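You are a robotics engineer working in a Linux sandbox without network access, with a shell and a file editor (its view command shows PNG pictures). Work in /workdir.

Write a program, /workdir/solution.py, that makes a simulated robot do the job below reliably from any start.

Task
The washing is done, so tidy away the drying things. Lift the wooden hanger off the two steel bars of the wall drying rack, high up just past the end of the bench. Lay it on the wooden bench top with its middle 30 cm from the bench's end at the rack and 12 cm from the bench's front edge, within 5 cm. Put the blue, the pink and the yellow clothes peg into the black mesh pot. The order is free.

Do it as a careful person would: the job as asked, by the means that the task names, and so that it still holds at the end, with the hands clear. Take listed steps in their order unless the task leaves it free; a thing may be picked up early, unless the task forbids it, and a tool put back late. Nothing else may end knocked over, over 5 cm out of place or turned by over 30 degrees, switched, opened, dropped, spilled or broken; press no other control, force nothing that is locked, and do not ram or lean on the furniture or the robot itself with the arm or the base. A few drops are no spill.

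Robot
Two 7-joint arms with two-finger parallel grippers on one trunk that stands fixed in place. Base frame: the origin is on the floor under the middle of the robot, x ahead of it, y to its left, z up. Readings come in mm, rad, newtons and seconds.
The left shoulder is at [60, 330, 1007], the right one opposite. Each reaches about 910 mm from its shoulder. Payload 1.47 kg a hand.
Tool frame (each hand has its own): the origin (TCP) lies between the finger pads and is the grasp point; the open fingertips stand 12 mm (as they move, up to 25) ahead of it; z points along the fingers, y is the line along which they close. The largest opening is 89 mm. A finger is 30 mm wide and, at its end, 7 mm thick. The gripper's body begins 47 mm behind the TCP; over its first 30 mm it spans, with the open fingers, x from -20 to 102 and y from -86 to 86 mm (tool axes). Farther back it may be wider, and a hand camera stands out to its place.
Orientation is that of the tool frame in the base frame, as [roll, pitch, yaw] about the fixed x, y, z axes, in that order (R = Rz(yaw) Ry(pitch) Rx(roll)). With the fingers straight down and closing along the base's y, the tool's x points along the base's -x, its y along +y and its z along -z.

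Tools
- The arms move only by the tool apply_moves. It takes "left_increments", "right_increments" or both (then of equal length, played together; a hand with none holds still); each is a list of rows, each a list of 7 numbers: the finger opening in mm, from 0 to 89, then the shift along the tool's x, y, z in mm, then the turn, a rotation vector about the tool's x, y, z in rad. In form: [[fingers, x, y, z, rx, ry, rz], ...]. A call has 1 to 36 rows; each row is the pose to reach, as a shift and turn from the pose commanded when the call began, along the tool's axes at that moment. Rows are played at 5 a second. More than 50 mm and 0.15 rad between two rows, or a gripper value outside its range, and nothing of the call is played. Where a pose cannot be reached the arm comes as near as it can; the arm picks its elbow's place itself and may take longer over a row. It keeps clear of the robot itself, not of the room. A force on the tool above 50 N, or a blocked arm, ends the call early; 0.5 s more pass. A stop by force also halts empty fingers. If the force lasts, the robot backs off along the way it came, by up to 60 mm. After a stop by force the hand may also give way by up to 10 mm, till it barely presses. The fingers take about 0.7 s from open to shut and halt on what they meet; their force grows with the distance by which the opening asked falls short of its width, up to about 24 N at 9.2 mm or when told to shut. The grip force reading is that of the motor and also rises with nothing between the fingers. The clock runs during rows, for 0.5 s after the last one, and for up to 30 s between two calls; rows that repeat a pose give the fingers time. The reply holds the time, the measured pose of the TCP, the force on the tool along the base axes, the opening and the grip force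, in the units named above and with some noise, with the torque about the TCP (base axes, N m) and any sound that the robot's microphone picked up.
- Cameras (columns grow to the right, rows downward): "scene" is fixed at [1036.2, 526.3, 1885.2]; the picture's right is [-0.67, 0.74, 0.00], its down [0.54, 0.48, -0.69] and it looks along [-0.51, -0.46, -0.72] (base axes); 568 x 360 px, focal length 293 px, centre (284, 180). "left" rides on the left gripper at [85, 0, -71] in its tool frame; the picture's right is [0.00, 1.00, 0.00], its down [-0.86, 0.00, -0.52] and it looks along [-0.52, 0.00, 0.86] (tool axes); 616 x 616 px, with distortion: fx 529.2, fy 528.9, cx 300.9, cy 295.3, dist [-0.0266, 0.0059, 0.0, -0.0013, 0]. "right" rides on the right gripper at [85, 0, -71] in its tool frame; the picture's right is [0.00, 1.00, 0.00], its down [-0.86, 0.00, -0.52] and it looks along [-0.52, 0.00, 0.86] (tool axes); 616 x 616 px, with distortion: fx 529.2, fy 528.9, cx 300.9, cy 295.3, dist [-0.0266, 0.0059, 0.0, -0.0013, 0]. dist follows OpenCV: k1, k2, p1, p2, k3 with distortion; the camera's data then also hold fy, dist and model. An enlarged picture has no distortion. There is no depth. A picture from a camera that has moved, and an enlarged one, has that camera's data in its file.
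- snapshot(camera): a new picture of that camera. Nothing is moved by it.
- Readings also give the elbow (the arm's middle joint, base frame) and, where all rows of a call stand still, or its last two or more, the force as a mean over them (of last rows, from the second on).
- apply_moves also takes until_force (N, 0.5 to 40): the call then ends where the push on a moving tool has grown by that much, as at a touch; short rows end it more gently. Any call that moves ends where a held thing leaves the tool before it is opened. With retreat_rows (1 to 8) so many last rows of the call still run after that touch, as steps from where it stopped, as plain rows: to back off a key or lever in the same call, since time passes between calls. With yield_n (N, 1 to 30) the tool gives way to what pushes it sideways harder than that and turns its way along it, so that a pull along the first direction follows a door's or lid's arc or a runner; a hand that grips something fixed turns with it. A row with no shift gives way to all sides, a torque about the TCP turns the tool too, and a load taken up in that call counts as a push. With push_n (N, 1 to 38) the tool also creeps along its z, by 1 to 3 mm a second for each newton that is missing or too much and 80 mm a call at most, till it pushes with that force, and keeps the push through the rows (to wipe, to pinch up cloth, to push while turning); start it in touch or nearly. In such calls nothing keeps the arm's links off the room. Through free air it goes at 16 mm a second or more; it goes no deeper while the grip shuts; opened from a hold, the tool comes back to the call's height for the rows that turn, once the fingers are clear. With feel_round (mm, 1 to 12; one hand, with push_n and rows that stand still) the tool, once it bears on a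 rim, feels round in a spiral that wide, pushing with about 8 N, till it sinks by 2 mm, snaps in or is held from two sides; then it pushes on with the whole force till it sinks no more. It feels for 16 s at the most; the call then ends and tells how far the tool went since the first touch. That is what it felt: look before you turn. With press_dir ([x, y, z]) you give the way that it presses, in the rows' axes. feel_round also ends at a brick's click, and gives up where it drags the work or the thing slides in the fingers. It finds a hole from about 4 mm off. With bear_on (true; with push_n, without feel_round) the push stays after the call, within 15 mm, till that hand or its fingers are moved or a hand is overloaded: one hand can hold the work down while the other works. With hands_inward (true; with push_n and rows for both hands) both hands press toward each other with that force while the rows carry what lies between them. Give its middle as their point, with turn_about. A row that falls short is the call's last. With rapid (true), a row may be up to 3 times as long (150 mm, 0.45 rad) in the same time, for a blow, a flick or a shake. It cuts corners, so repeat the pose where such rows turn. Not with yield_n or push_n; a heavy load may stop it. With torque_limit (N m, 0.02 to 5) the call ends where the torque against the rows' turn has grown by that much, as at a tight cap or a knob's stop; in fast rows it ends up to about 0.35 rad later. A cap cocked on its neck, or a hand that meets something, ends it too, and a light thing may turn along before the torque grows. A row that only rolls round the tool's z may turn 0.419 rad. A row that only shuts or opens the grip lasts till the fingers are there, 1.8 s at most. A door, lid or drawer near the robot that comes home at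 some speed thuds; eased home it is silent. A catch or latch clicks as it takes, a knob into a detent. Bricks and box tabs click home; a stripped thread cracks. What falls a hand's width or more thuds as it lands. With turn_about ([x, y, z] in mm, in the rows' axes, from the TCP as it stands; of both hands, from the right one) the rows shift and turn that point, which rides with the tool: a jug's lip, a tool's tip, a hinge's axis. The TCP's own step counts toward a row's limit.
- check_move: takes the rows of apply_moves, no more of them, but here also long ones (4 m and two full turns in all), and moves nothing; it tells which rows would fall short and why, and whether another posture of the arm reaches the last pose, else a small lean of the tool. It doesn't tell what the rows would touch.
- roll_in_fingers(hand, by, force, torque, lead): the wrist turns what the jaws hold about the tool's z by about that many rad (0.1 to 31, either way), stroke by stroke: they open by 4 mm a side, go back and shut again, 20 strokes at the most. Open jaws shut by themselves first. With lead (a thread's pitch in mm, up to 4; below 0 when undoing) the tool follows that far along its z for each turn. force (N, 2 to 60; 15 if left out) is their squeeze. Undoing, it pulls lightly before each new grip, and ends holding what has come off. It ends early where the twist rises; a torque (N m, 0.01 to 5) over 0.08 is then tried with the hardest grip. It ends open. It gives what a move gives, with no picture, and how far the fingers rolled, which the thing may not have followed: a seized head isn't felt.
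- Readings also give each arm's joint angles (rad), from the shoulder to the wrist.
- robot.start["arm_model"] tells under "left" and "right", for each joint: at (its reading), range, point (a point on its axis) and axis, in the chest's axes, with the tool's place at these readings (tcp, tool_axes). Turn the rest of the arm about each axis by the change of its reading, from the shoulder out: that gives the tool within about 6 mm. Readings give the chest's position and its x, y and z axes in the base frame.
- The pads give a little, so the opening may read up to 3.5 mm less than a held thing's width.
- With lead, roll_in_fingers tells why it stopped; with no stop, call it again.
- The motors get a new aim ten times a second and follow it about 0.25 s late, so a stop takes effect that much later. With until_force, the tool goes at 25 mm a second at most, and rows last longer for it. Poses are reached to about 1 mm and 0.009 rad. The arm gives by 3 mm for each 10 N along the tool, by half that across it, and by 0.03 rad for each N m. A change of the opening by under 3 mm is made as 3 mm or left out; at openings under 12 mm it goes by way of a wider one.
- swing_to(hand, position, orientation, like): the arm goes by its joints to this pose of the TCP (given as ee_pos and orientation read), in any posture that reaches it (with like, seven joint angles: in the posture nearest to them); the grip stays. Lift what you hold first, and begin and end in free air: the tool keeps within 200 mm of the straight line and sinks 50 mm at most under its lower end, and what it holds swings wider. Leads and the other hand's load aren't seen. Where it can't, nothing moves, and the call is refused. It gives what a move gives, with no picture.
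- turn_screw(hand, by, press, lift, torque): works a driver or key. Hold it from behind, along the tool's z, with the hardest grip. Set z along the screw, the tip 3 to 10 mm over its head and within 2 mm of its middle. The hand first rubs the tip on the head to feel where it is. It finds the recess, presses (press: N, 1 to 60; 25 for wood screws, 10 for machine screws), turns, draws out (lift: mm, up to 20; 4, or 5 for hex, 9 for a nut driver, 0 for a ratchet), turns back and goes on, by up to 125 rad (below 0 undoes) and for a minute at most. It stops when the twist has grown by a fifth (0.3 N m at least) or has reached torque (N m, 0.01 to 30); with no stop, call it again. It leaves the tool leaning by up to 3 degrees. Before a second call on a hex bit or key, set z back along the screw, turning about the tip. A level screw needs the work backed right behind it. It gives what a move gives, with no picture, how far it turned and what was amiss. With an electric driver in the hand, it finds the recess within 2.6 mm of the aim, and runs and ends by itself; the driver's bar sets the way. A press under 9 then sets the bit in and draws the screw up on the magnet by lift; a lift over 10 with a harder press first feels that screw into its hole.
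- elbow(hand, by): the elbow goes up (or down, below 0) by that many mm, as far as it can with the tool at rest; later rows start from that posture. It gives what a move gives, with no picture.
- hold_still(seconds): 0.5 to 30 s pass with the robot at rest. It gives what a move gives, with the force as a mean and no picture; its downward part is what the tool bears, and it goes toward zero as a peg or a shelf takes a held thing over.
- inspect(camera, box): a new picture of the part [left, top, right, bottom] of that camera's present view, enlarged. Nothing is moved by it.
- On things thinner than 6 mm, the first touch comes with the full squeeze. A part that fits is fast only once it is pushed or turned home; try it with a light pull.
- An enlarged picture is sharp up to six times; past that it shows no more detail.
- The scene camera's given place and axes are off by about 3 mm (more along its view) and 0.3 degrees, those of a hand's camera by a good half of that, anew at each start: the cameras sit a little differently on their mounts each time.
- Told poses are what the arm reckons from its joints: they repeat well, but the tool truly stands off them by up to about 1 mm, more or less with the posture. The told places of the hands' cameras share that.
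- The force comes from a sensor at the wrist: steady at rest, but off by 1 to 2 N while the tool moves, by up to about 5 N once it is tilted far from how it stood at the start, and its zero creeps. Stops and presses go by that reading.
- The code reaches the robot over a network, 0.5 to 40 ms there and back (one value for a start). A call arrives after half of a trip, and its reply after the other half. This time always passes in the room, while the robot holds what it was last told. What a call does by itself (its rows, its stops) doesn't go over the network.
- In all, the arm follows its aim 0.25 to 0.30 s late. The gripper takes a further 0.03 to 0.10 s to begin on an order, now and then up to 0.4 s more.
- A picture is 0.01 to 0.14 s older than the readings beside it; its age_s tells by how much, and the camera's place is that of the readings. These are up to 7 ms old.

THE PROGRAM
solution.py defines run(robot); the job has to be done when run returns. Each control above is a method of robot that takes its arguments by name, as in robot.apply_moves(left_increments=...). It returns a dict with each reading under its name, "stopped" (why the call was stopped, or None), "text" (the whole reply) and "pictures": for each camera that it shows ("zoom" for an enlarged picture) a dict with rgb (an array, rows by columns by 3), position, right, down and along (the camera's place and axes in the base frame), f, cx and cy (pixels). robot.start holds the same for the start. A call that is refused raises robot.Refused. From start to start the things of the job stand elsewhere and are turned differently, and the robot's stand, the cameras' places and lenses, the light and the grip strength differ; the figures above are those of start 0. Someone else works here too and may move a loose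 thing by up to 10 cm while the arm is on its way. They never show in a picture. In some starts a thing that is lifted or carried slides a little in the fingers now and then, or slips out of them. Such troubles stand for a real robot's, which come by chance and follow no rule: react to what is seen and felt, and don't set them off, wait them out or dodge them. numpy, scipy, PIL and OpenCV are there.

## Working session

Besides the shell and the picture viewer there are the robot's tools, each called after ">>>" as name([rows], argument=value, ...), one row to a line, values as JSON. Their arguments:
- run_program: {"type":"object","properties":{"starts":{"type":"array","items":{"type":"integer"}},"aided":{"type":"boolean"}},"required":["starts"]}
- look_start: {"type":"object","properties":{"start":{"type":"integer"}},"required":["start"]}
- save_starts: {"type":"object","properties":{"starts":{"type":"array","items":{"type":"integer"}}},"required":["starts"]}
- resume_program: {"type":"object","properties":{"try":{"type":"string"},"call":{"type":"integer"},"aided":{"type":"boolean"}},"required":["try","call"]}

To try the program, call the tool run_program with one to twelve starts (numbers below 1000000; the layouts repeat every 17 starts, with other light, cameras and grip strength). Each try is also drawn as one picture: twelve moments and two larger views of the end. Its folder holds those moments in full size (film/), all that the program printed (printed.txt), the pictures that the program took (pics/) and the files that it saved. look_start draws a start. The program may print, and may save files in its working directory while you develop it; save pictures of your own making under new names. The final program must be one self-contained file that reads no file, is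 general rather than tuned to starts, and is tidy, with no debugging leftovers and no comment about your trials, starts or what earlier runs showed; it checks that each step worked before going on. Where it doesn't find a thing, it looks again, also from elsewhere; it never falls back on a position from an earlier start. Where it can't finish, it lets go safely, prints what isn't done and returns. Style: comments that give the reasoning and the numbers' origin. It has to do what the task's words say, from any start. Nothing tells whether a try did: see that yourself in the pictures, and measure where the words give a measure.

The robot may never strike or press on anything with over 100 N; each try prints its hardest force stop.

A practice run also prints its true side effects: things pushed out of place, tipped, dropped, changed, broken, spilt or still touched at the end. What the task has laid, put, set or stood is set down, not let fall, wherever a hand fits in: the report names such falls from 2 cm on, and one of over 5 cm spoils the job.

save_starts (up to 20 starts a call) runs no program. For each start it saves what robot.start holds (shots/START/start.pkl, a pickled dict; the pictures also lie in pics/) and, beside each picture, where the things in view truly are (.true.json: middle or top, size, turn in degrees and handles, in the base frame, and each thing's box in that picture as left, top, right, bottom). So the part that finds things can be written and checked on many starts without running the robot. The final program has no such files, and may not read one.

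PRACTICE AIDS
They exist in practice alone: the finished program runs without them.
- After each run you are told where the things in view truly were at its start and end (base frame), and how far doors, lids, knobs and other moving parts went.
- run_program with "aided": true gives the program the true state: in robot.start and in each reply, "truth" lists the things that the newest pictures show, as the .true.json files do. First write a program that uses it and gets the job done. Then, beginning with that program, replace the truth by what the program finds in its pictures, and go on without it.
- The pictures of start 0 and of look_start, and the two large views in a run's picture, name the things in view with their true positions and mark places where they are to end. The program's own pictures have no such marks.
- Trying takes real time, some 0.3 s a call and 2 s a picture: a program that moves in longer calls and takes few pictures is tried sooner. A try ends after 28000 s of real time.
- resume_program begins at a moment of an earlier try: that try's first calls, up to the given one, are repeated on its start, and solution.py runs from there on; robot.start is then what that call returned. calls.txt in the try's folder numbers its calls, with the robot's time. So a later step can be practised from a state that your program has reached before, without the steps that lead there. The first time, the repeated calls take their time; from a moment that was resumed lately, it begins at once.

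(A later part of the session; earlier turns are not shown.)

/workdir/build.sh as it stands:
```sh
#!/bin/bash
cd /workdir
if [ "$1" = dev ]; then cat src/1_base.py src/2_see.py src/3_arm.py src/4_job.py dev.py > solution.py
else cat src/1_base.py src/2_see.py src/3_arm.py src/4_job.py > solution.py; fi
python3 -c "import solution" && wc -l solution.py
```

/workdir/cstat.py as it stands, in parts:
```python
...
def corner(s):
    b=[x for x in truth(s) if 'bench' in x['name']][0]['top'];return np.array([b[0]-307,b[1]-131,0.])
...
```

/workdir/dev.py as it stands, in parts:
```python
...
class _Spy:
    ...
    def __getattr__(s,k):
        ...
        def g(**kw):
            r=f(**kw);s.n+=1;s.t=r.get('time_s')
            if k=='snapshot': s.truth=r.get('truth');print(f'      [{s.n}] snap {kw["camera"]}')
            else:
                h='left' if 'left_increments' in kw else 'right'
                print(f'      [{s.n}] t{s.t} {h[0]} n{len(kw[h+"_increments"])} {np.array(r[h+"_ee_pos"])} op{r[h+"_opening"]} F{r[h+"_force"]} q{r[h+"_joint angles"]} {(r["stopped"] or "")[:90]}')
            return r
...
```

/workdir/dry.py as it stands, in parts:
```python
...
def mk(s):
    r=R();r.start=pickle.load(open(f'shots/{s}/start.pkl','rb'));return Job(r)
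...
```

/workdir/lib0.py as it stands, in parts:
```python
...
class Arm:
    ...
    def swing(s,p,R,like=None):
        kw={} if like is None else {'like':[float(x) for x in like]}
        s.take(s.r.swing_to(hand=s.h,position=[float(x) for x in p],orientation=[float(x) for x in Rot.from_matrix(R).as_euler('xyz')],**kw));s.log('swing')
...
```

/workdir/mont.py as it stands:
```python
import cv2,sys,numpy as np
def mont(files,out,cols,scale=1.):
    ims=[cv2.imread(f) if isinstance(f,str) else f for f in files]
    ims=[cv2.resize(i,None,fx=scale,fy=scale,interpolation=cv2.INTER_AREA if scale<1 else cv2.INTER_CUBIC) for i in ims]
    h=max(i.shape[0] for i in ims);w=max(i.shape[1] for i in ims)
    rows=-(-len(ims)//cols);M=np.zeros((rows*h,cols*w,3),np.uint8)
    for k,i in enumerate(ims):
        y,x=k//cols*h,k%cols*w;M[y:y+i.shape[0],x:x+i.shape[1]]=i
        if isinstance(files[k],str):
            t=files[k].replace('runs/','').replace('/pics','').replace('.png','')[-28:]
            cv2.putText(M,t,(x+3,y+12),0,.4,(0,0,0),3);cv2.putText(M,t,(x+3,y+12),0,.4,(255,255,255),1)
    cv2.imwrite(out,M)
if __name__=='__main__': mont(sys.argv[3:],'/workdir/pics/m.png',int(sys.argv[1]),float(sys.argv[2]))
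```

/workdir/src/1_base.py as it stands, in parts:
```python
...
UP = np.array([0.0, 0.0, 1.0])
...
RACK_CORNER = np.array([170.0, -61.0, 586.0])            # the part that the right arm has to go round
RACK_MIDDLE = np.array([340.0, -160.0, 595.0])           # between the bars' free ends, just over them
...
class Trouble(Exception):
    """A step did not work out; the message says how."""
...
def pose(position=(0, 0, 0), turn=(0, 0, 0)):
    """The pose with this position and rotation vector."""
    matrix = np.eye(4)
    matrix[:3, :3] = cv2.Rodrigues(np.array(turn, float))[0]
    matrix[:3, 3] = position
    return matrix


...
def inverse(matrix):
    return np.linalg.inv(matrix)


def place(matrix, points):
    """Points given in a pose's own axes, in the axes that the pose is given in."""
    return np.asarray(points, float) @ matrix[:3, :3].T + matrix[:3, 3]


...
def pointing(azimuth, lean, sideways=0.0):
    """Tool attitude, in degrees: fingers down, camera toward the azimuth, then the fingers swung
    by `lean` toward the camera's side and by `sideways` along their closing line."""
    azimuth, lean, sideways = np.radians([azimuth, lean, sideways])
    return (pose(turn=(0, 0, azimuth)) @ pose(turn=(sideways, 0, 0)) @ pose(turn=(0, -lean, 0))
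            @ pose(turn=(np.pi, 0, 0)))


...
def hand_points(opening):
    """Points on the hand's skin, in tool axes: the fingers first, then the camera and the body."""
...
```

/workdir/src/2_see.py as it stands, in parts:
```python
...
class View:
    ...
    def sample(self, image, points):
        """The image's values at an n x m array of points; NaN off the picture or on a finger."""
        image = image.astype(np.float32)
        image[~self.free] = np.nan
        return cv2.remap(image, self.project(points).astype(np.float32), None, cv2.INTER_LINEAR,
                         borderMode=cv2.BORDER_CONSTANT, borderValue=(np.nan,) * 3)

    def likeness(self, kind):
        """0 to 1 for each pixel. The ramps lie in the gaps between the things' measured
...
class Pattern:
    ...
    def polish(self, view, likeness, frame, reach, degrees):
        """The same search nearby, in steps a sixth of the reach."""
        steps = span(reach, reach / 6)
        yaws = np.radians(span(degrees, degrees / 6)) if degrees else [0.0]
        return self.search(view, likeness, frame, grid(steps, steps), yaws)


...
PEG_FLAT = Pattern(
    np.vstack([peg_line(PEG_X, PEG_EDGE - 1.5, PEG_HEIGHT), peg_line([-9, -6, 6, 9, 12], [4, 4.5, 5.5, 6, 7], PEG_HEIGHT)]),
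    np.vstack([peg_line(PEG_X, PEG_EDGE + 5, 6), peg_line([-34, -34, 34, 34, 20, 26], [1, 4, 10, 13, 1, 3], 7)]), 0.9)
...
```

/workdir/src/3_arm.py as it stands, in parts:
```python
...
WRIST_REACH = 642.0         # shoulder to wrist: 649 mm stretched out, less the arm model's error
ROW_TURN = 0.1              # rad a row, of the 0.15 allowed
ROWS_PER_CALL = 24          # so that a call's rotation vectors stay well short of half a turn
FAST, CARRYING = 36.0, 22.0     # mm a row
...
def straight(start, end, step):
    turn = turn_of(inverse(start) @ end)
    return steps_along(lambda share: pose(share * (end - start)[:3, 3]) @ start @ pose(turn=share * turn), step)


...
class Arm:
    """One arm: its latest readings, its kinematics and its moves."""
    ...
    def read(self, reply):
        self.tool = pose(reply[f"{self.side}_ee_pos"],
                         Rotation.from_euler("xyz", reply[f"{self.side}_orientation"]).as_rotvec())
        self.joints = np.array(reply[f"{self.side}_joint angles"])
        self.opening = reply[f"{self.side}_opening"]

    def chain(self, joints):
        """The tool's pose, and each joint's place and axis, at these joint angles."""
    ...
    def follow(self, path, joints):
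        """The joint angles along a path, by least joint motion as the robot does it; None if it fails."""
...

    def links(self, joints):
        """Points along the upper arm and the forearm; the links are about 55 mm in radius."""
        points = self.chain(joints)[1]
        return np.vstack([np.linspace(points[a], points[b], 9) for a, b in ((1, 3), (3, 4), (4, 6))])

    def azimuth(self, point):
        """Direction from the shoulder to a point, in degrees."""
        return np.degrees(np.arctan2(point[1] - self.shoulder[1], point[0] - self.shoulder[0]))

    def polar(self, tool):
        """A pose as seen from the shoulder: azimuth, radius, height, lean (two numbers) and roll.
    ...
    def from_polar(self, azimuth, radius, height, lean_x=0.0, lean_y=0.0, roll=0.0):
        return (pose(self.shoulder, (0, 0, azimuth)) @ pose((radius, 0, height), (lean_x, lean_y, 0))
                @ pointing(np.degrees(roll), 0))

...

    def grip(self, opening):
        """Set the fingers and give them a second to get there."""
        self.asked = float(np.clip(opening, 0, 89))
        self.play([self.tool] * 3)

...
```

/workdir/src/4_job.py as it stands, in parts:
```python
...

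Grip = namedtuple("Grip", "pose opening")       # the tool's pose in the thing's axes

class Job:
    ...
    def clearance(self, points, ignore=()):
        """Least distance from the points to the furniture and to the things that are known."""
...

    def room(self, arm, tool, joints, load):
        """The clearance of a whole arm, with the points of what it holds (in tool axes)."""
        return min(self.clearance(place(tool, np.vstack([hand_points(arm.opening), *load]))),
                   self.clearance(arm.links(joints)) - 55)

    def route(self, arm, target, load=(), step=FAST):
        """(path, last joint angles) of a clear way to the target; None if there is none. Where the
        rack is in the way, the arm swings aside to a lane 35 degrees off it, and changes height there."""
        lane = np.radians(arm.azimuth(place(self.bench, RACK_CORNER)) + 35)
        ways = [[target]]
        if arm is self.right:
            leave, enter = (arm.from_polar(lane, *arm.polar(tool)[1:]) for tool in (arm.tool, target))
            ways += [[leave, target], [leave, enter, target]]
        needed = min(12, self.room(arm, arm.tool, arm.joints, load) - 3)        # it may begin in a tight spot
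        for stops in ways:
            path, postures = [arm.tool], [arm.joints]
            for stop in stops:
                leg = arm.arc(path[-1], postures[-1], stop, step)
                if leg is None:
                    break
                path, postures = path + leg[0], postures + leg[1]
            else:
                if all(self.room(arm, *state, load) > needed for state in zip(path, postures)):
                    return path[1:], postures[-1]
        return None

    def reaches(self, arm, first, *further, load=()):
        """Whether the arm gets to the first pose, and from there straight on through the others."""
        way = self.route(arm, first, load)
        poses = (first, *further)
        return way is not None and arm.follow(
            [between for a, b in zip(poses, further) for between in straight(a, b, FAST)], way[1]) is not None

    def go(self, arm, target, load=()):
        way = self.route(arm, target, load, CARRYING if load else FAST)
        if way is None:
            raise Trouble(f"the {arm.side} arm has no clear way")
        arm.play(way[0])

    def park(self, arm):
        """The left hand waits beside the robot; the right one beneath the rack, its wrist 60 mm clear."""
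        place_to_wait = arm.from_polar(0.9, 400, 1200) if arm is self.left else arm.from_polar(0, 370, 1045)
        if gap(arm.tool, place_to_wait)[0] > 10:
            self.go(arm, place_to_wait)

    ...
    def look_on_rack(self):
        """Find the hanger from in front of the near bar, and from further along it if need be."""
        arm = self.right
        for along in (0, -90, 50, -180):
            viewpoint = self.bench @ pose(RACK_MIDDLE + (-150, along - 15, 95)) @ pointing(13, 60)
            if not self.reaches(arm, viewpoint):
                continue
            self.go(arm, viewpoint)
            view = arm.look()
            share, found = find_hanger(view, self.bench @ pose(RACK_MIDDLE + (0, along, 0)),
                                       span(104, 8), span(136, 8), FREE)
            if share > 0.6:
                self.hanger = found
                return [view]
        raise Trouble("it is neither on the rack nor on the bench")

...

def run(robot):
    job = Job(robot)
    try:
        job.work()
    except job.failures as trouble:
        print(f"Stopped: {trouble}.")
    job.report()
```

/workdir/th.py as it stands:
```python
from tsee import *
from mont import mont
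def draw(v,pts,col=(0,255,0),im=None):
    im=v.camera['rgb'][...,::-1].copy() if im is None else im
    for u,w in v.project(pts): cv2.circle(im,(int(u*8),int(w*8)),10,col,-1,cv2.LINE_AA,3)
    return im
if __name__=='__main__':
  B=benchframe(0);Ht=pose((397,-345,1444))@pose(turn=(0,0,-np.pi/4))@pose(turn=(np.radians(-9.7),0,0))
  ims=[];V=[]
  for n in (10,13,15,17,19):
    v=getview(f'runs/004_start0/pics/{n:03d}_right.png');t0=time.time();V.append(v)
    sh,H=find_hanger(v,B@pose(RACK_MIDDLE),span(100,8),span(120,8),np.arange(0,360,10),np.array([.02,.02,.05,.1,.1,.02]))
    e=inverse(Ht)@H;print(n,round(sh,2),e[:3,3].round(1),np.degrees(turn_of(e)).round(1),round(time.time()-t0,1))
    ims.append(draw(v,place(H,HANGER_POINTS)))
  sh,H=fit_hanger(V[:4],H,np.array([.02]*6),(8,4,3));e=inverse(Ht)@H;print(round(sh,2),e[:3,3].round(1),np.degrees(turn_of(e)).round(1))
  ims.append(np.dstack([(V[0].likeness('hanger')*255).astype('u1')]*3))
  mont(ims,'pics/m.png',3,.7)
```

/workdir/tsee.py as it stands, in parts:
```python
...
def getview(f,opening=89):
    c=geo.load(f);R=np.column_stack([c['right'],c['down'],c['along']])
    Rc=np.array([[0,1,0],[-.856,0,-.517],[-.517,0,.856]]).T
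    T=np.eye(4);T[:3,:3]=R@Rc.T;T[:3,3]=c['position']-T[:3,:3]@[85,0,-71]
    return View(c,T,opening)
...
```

View /workdir/pics/m.png

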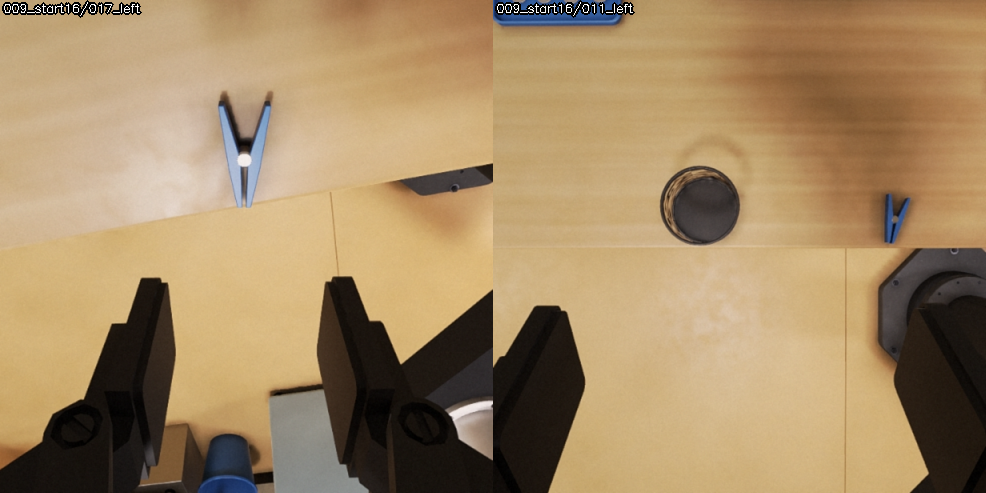

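```bash
cd /workdir && cat > dbg.py <<'E'
from th import *
v=getview('runs/009_start16/pics/017_left.png',44)
P=pose((553,156,850),(0,0,np.radians(-56)))
np.set_printoptions(precision=2,suppress=True,linewidth=200)
pts=place(P,PEG_FLAT.points)[None]
for nm in('redness','blueness','light'):
    x=v.sample(getattr(v,nm),pts)[0];print(nm,'in',x[:15],'out',x[40:55])
L=v.likeness('blue');print(PEG_FLAT.polish(v,cv2.GaussianBlur(L,(0,0),1.2),P,3,6)[0])
im=draw(v,pts[0][:40]);im=draw(v,pts[0][40:],(0,0,255),im)
mont([im[80:300,200:420]]+[np.dstack([(v.likeness(c)*255).astype('u1')]*3)[80:300,200:420] for c in('blue','pink')],'pics/m.png',3,1.6)
E
python3 dbg.py
```

```text
redness in [-0.1  -0.15 -0.17 -0.18 -0.2  -0.2  -0.21 -0.21 -0.22 -0.23 -0.23 -0.23 -0.25 -0.25 -0.25] out [-0.03 -0.02 -0.03 -0.04 -0.05 -0.07 -0.05 -0.04 -0.03 -0.01 -0.01 -0.01 -0.02 -0.02 -0.02]
blueness in [0.27 0.36 0.38 0.4  0.42 0.41 0.41 0.43 0.43 0.43 0.43 0.45 0.44 0.44 0.44] out [0.17 0.15 0.18 0.19 0.21 0.22 0.22 0.2  0.17 0.12 0.11 0.13 0.15 0.15 0.12]
light in [-0.06 -0.1  -0.09 -0.08 -0.06 -0.03 -0.01 -0.04 -0.06 -0.07 -0.12 -0.14 -0.17 -0.17 -0.21] out [ 0.02 -0.02 -0.01  0.01  0.04  0.07  0.04  0.01 -0.04 -0.08 -0.09 -0.09 -0.07 -0.06 -0.07]
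0.3284499065983774
```

View /workdir/pics/m.png

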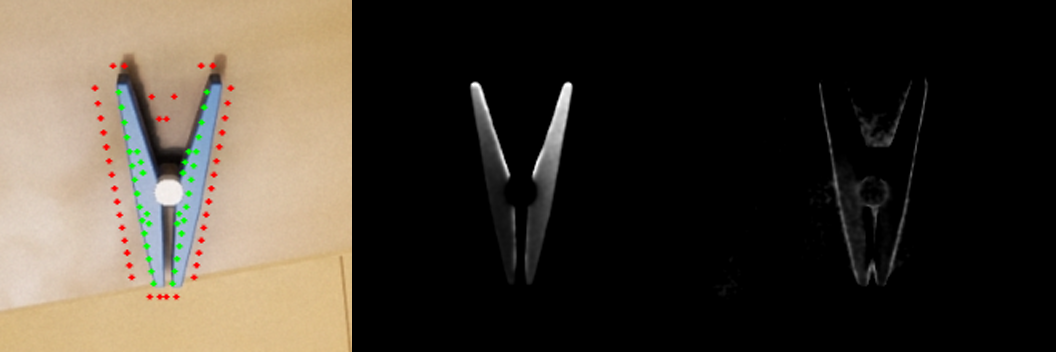

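```bash
cd /workdir
python3 - <<'E'
s=open('src/3_arm.py').read()
s=s.replace('''    def grip(self, opening):''','''    def swing(self, target, like):
        """Go by the joints to a pose, in the posture nearest to these joint angles."""
        angles = Rotation.from_matrix(target[:3, :3]).as_euler("xyz")
        reply = self.robot.swing_to(hand=self.side, position=target[:3, 3].tolist(), orientation=angles.tolist(),
                                    like=list(like))
        self.read(reply)
        if reply["stopped"]:
            raise Trouble(f"the {self.side} arm was stopped: {reply['stopped']}")

    def grip(self, opening):''')
open('src/3_arm.py','w').write(s)
s=open('src/4_job.py').read()
s=s.replace('''    def route(self, arm, target, load=(), step=FAST):
        """(path, last joint angles) of a clear way to the target; None if there is none. Where the
        rack is in the way, the arm swings aside to a lane 35 degrees off it, and changes height there."""
        lane = np.radians(arm.azimuth(place(self.bench, RACK_CORNER)) + 35)
        ways = [[target]]
        if arm is self.right:
            leave, enter = (arm.from_polar(lane, *arm.polar(tool)[1:]) for tool in (arm.tool, target))
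''','''    def in_lane(self, tool):
        """A pose of the right hand, swung round the shoulder to 35 degrees off the rack. There it can
        change height with 100 mm to spare."""
        lane = self.right.azimuth(place(self.bench, RACK_CORNER)) + 35
        return self.right.from_polar(np.radians(lane), *self.right.polar(tool)[1:])

    def route(self, arm, target, load=(), step=FAST):
        """(path, last joint angles) of a clear way to the target, round the rack if need be; else None."""
        ways = [[target]]
        if arm is self.right:
            leave, enter = self.in_lane(arm.tool), self.in_lane(target)
''')
s=s.replace('''        way = self.route(arm, first, load)
        poses = (first, *further)
        return way is not None and arm.follow(
            [between for a, b in zip(poses, further) for between in straight(a, b, FAST)], way[1]) is not None
''','''        way = self.route(arm, first, load)
        if way is None:
            return False
        postures = arm.follow([step for a, b in zip((first, *further), further) for step in straight(a, b, FAST)], way[1])
        return postures is not None and all(self.link_room(arm, joints) > 12 for joints in postures)
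''')
s=s.replace('''    def room(self, arm, tool, joints, load):
        """The clearance of a whole arm, with the points of what it holds (in tool axes)."""
        return min(self.clearance(place(tool, np.vstack([hand_points(arm.opening), *load]))),
                   self.clearance(arm.links(joints)) - 55)
''','''    def link_room(self, arm, joints):
        return self.clearance(arm.links(joints)) - LINK_RADIUS

    def room(self, arm, tool, joints, load):
        """The clearance of a whole arm, with the points of what it holds (in tool axes)."""
        return min(self.clearance(place(tool, np.vstack([hand_points(arm.opening), *load]))), self.link_room(arm, joints))
''')
s=s.replace('''        for along in (0, -90, 50, -180):
            viewpoint = self.bench @ pose(RACK_MIDDLE + (-150, along - 15, 95)) @ pointing(13, 60)
            if not self.reaches(arm, viewpoint):
''','''        viewpoints = {along: self.bench @ pose(RACK_MIDDLE + (-150, along - 15, 95)) @ pointing(13, 60)
                      for along in (0, -90, 50, -180)}
        self.go(arm, self.in_lane(arm.tool))
        arm.swing(self.in_lane(viewpoints[0]), ELBOW_BACK)
        for along, viewpoint in viewpoints.items():
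            if not self.reaches(arm, viewpoint):
''')
s=s.replace('''Grip = namedtuple''','''# Joint angles that raise the right hand with the elbow drawn back. Left to itself, the elbow may
# come round on the rack's side.
ELBOW_BACK = (0.3, -0.5, 0.4, 1.0, -0.4, 1.8, 0.4)

Grip = namedtuple''')
open('src/4_job.py','w').write(s)
s=open('src/3_arm.py').read()
s=s.replace('''ROW_TURN =''','''LINK_RADIUS = 55.0
ROW_TURN =''').replace('"""Points along the upper arm and the forearm; the links are about 55 mm in radius."""','"""Points along the middle of the upper arm, the forearm and the wrist."""')
open('src/3_arm.py','w').write(s)
s=open('dev.py').read()
s=s.replace('''            else:
                h='left' if''','''            elif k=='swing_to': print(f'      [{s.n}] t{s.t} SWING r n1 {r["right_ee_pos"]} q{r["right_joint angles"]} {r["stopped"]}')
            else:
                h='left' if''')
s=s.replace('''def run(robot):
    global _SPY''','''_LOOKS=[];_look=Arm.look
def _look2(self):
    import pickle,inspect
    v=_look(self);_LOOKS.append(dict(side=self.side,tool=self.tool,opening=self.opening,truth=_SPY.truth,n=_SPY.n,by=[f.function for f in inspect.stack()[1:7] if f.function!='g']))
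    pickle.dump(_LOOKS,open('looks.pkl','wb'));return v
Arm.look=_look2
def run(robot):
    global _SPY''')
open('dev.py','w').write(s)
E
cat > dbg.py <<'E'
from dry import *
j=mk(0);j.bench=pose(corner(0)+850*UP,(0,0,-np.pi/4))
for q in ([-0.023, -0.421, 0.592, 0.946, -0.73, 1.901, 0.668],[0.236, -0.559, 0.192, 1.332, -0.525, 1.723, 0.407],[0.18, -0.393, 0.258, 1.019, -0.555, 1.854, 0.34]): print(j.link_room(j.right,np.array(q)))
j=mk(16);j.bench=pose(corner(16)+850*UP,(0,0,-np.pi/4));print('blocked',j.link_room(j.right,np.array([-1.265, 0.682, 3.065, 1.607, -0.838, 1.944, 0.855])))
for s in (16,0,1,6):
    j=mk(s);Rt=j.right;j.bench=pose(corner(s)+850*UP,(0,0,-np.pi/4));j.park(Rt);j.go(Rt,j.in_lane(Rt.tool))
    v=j.in_lane(j.bench@pose(RACK_MIDDLE+(-150,-15,95))@pointing(13,60));q=Rt.follow([v],np.array(ELBOW_BACK))[0];print(s,Rt.joints,q)
    print([(int(j.room(Rt,Rt.chain(x)[0],x,())),int(Rt.chain(x)[0][2,3])) for x in np.linspace(Rt.joints,q,12)])
E
python3 dbg.py; ./build.sh dev
```

```text
154.10825636544413
72.27289247760062
98.4076320477956
blocked 67.42505263543002
16 [-1.66  0.42  2.69  2.18 -0.18  1.35  0.17] [ 0.52 -0.65  0.3   1.15 -0.24  1.65  0.34]
[(111, 1044), (110, 1034), (118, 1027), (133, 1030), (145, 1048), (159, 1085), (177, 1142), (196, 1215), (185, 1300), (164, 1389), (152, 1472), (159, 1539)]
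0 [ 0.19 -0.54  0.74  2.17  0.36  1.4  -0.34] [ 0.35 -0.57  0.54  0.98 -0.31  1.78  0.48]
[(182, 1045), (184, 1090), (182, 1136), (183, 1184), (174, 1233), (150, 1281), (140, 1329), (141, 1376), (141, 1422), (141, 1464), (157, 1504), (167, 1539)]
1 [ 0.21 -0.55  0.75  2.17  0.37  1.41 -0.35] [ 0.16 -0.45  0.8   0.82 -0.39  1.82  0.56]
[(191, 1045), (203, 1089), (200, 1134), (201, 1181), (189, 1229), (172, 1278), (167, 1326), (169, 1373), (165, 1419), (168, 1463), (184, 1503), (183, 1539)]
6 [ 0.17 -0.53  0.73  2.17  0.35  1.4  -0.33] [ 0.48 -0.67  0.37  1.07 -0.24  1.76  0.37]
[(176, 1045), (167, 1091), (165, 1139), (168, 1188), (167, 1237), (141, 1286), (123, 1335), (120, 1381), (124, 1426), (119, 1468), (132, 1505), (145, 1539)]
1171 solution.py
```

```bash
cd /workdir && python3 - <<'E'
s=open('src/3_arm.py').read()
a=s.index('    def links');b=s.index('    def azimuth')
s=s[:a]+'''    def links(self, joints):
        """Points along the middle of the arm. The forearm stands off the elbow, whose housing is wide."""
        _, points, axes = self.chain(joints)
        bend = points[4] + axes[4] * ((points[3] - points[4]) @ axes[4])
        lines = ((points[1], points[2]), (points[3] - 45 * axes[3], points[3] + 45 * axes[3]), (points[3], bend),
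                 (bend, points[4]), (points[4], points[6]))
        return np.vstack([np.linspace(*line, 9) for line in lines])

'''+s[b:]
open('src/3_arm.py','w').write(s)
E
cat >> dbg.py <<'E'
j=mk(16);j.bench=pose(corner(16)+850*UP,(0,0,-np.pi/4));print(place(inverse(j.bench),j.right.links(np.array([-1.265, 0.682, 3.065, 1.607, -0.838, 1.944, 0.855])))[::4].round().tolist())
E
python3 dbg.py | sed -n '1,4p;$p'; python3 mont.py 2 1.2 runs/009_start16/film/08_209s.png runs/009_start0/film/08*.png
```

```text
141.39811066445324
72.27289247760062
109.65860982825393
blocked 15.16975369798385
[[35.0, -331.0, 157.0], [117.0, -374.0, 271.0], [199.0, -416.0, 385.0], [171.0, -384.0, 417.0], [148.0, -423.0, 419.0], [175.0, -399.0, 433.0], [196.0, -410.0, 464.0], [178.0, -397.0, 505.0], [63.0, -322.0, 608.0], [-23.0, -266.0, 685.0], [-34.0, -210.0, 662.0], [-44.0, -154.0, 639.0]]
```

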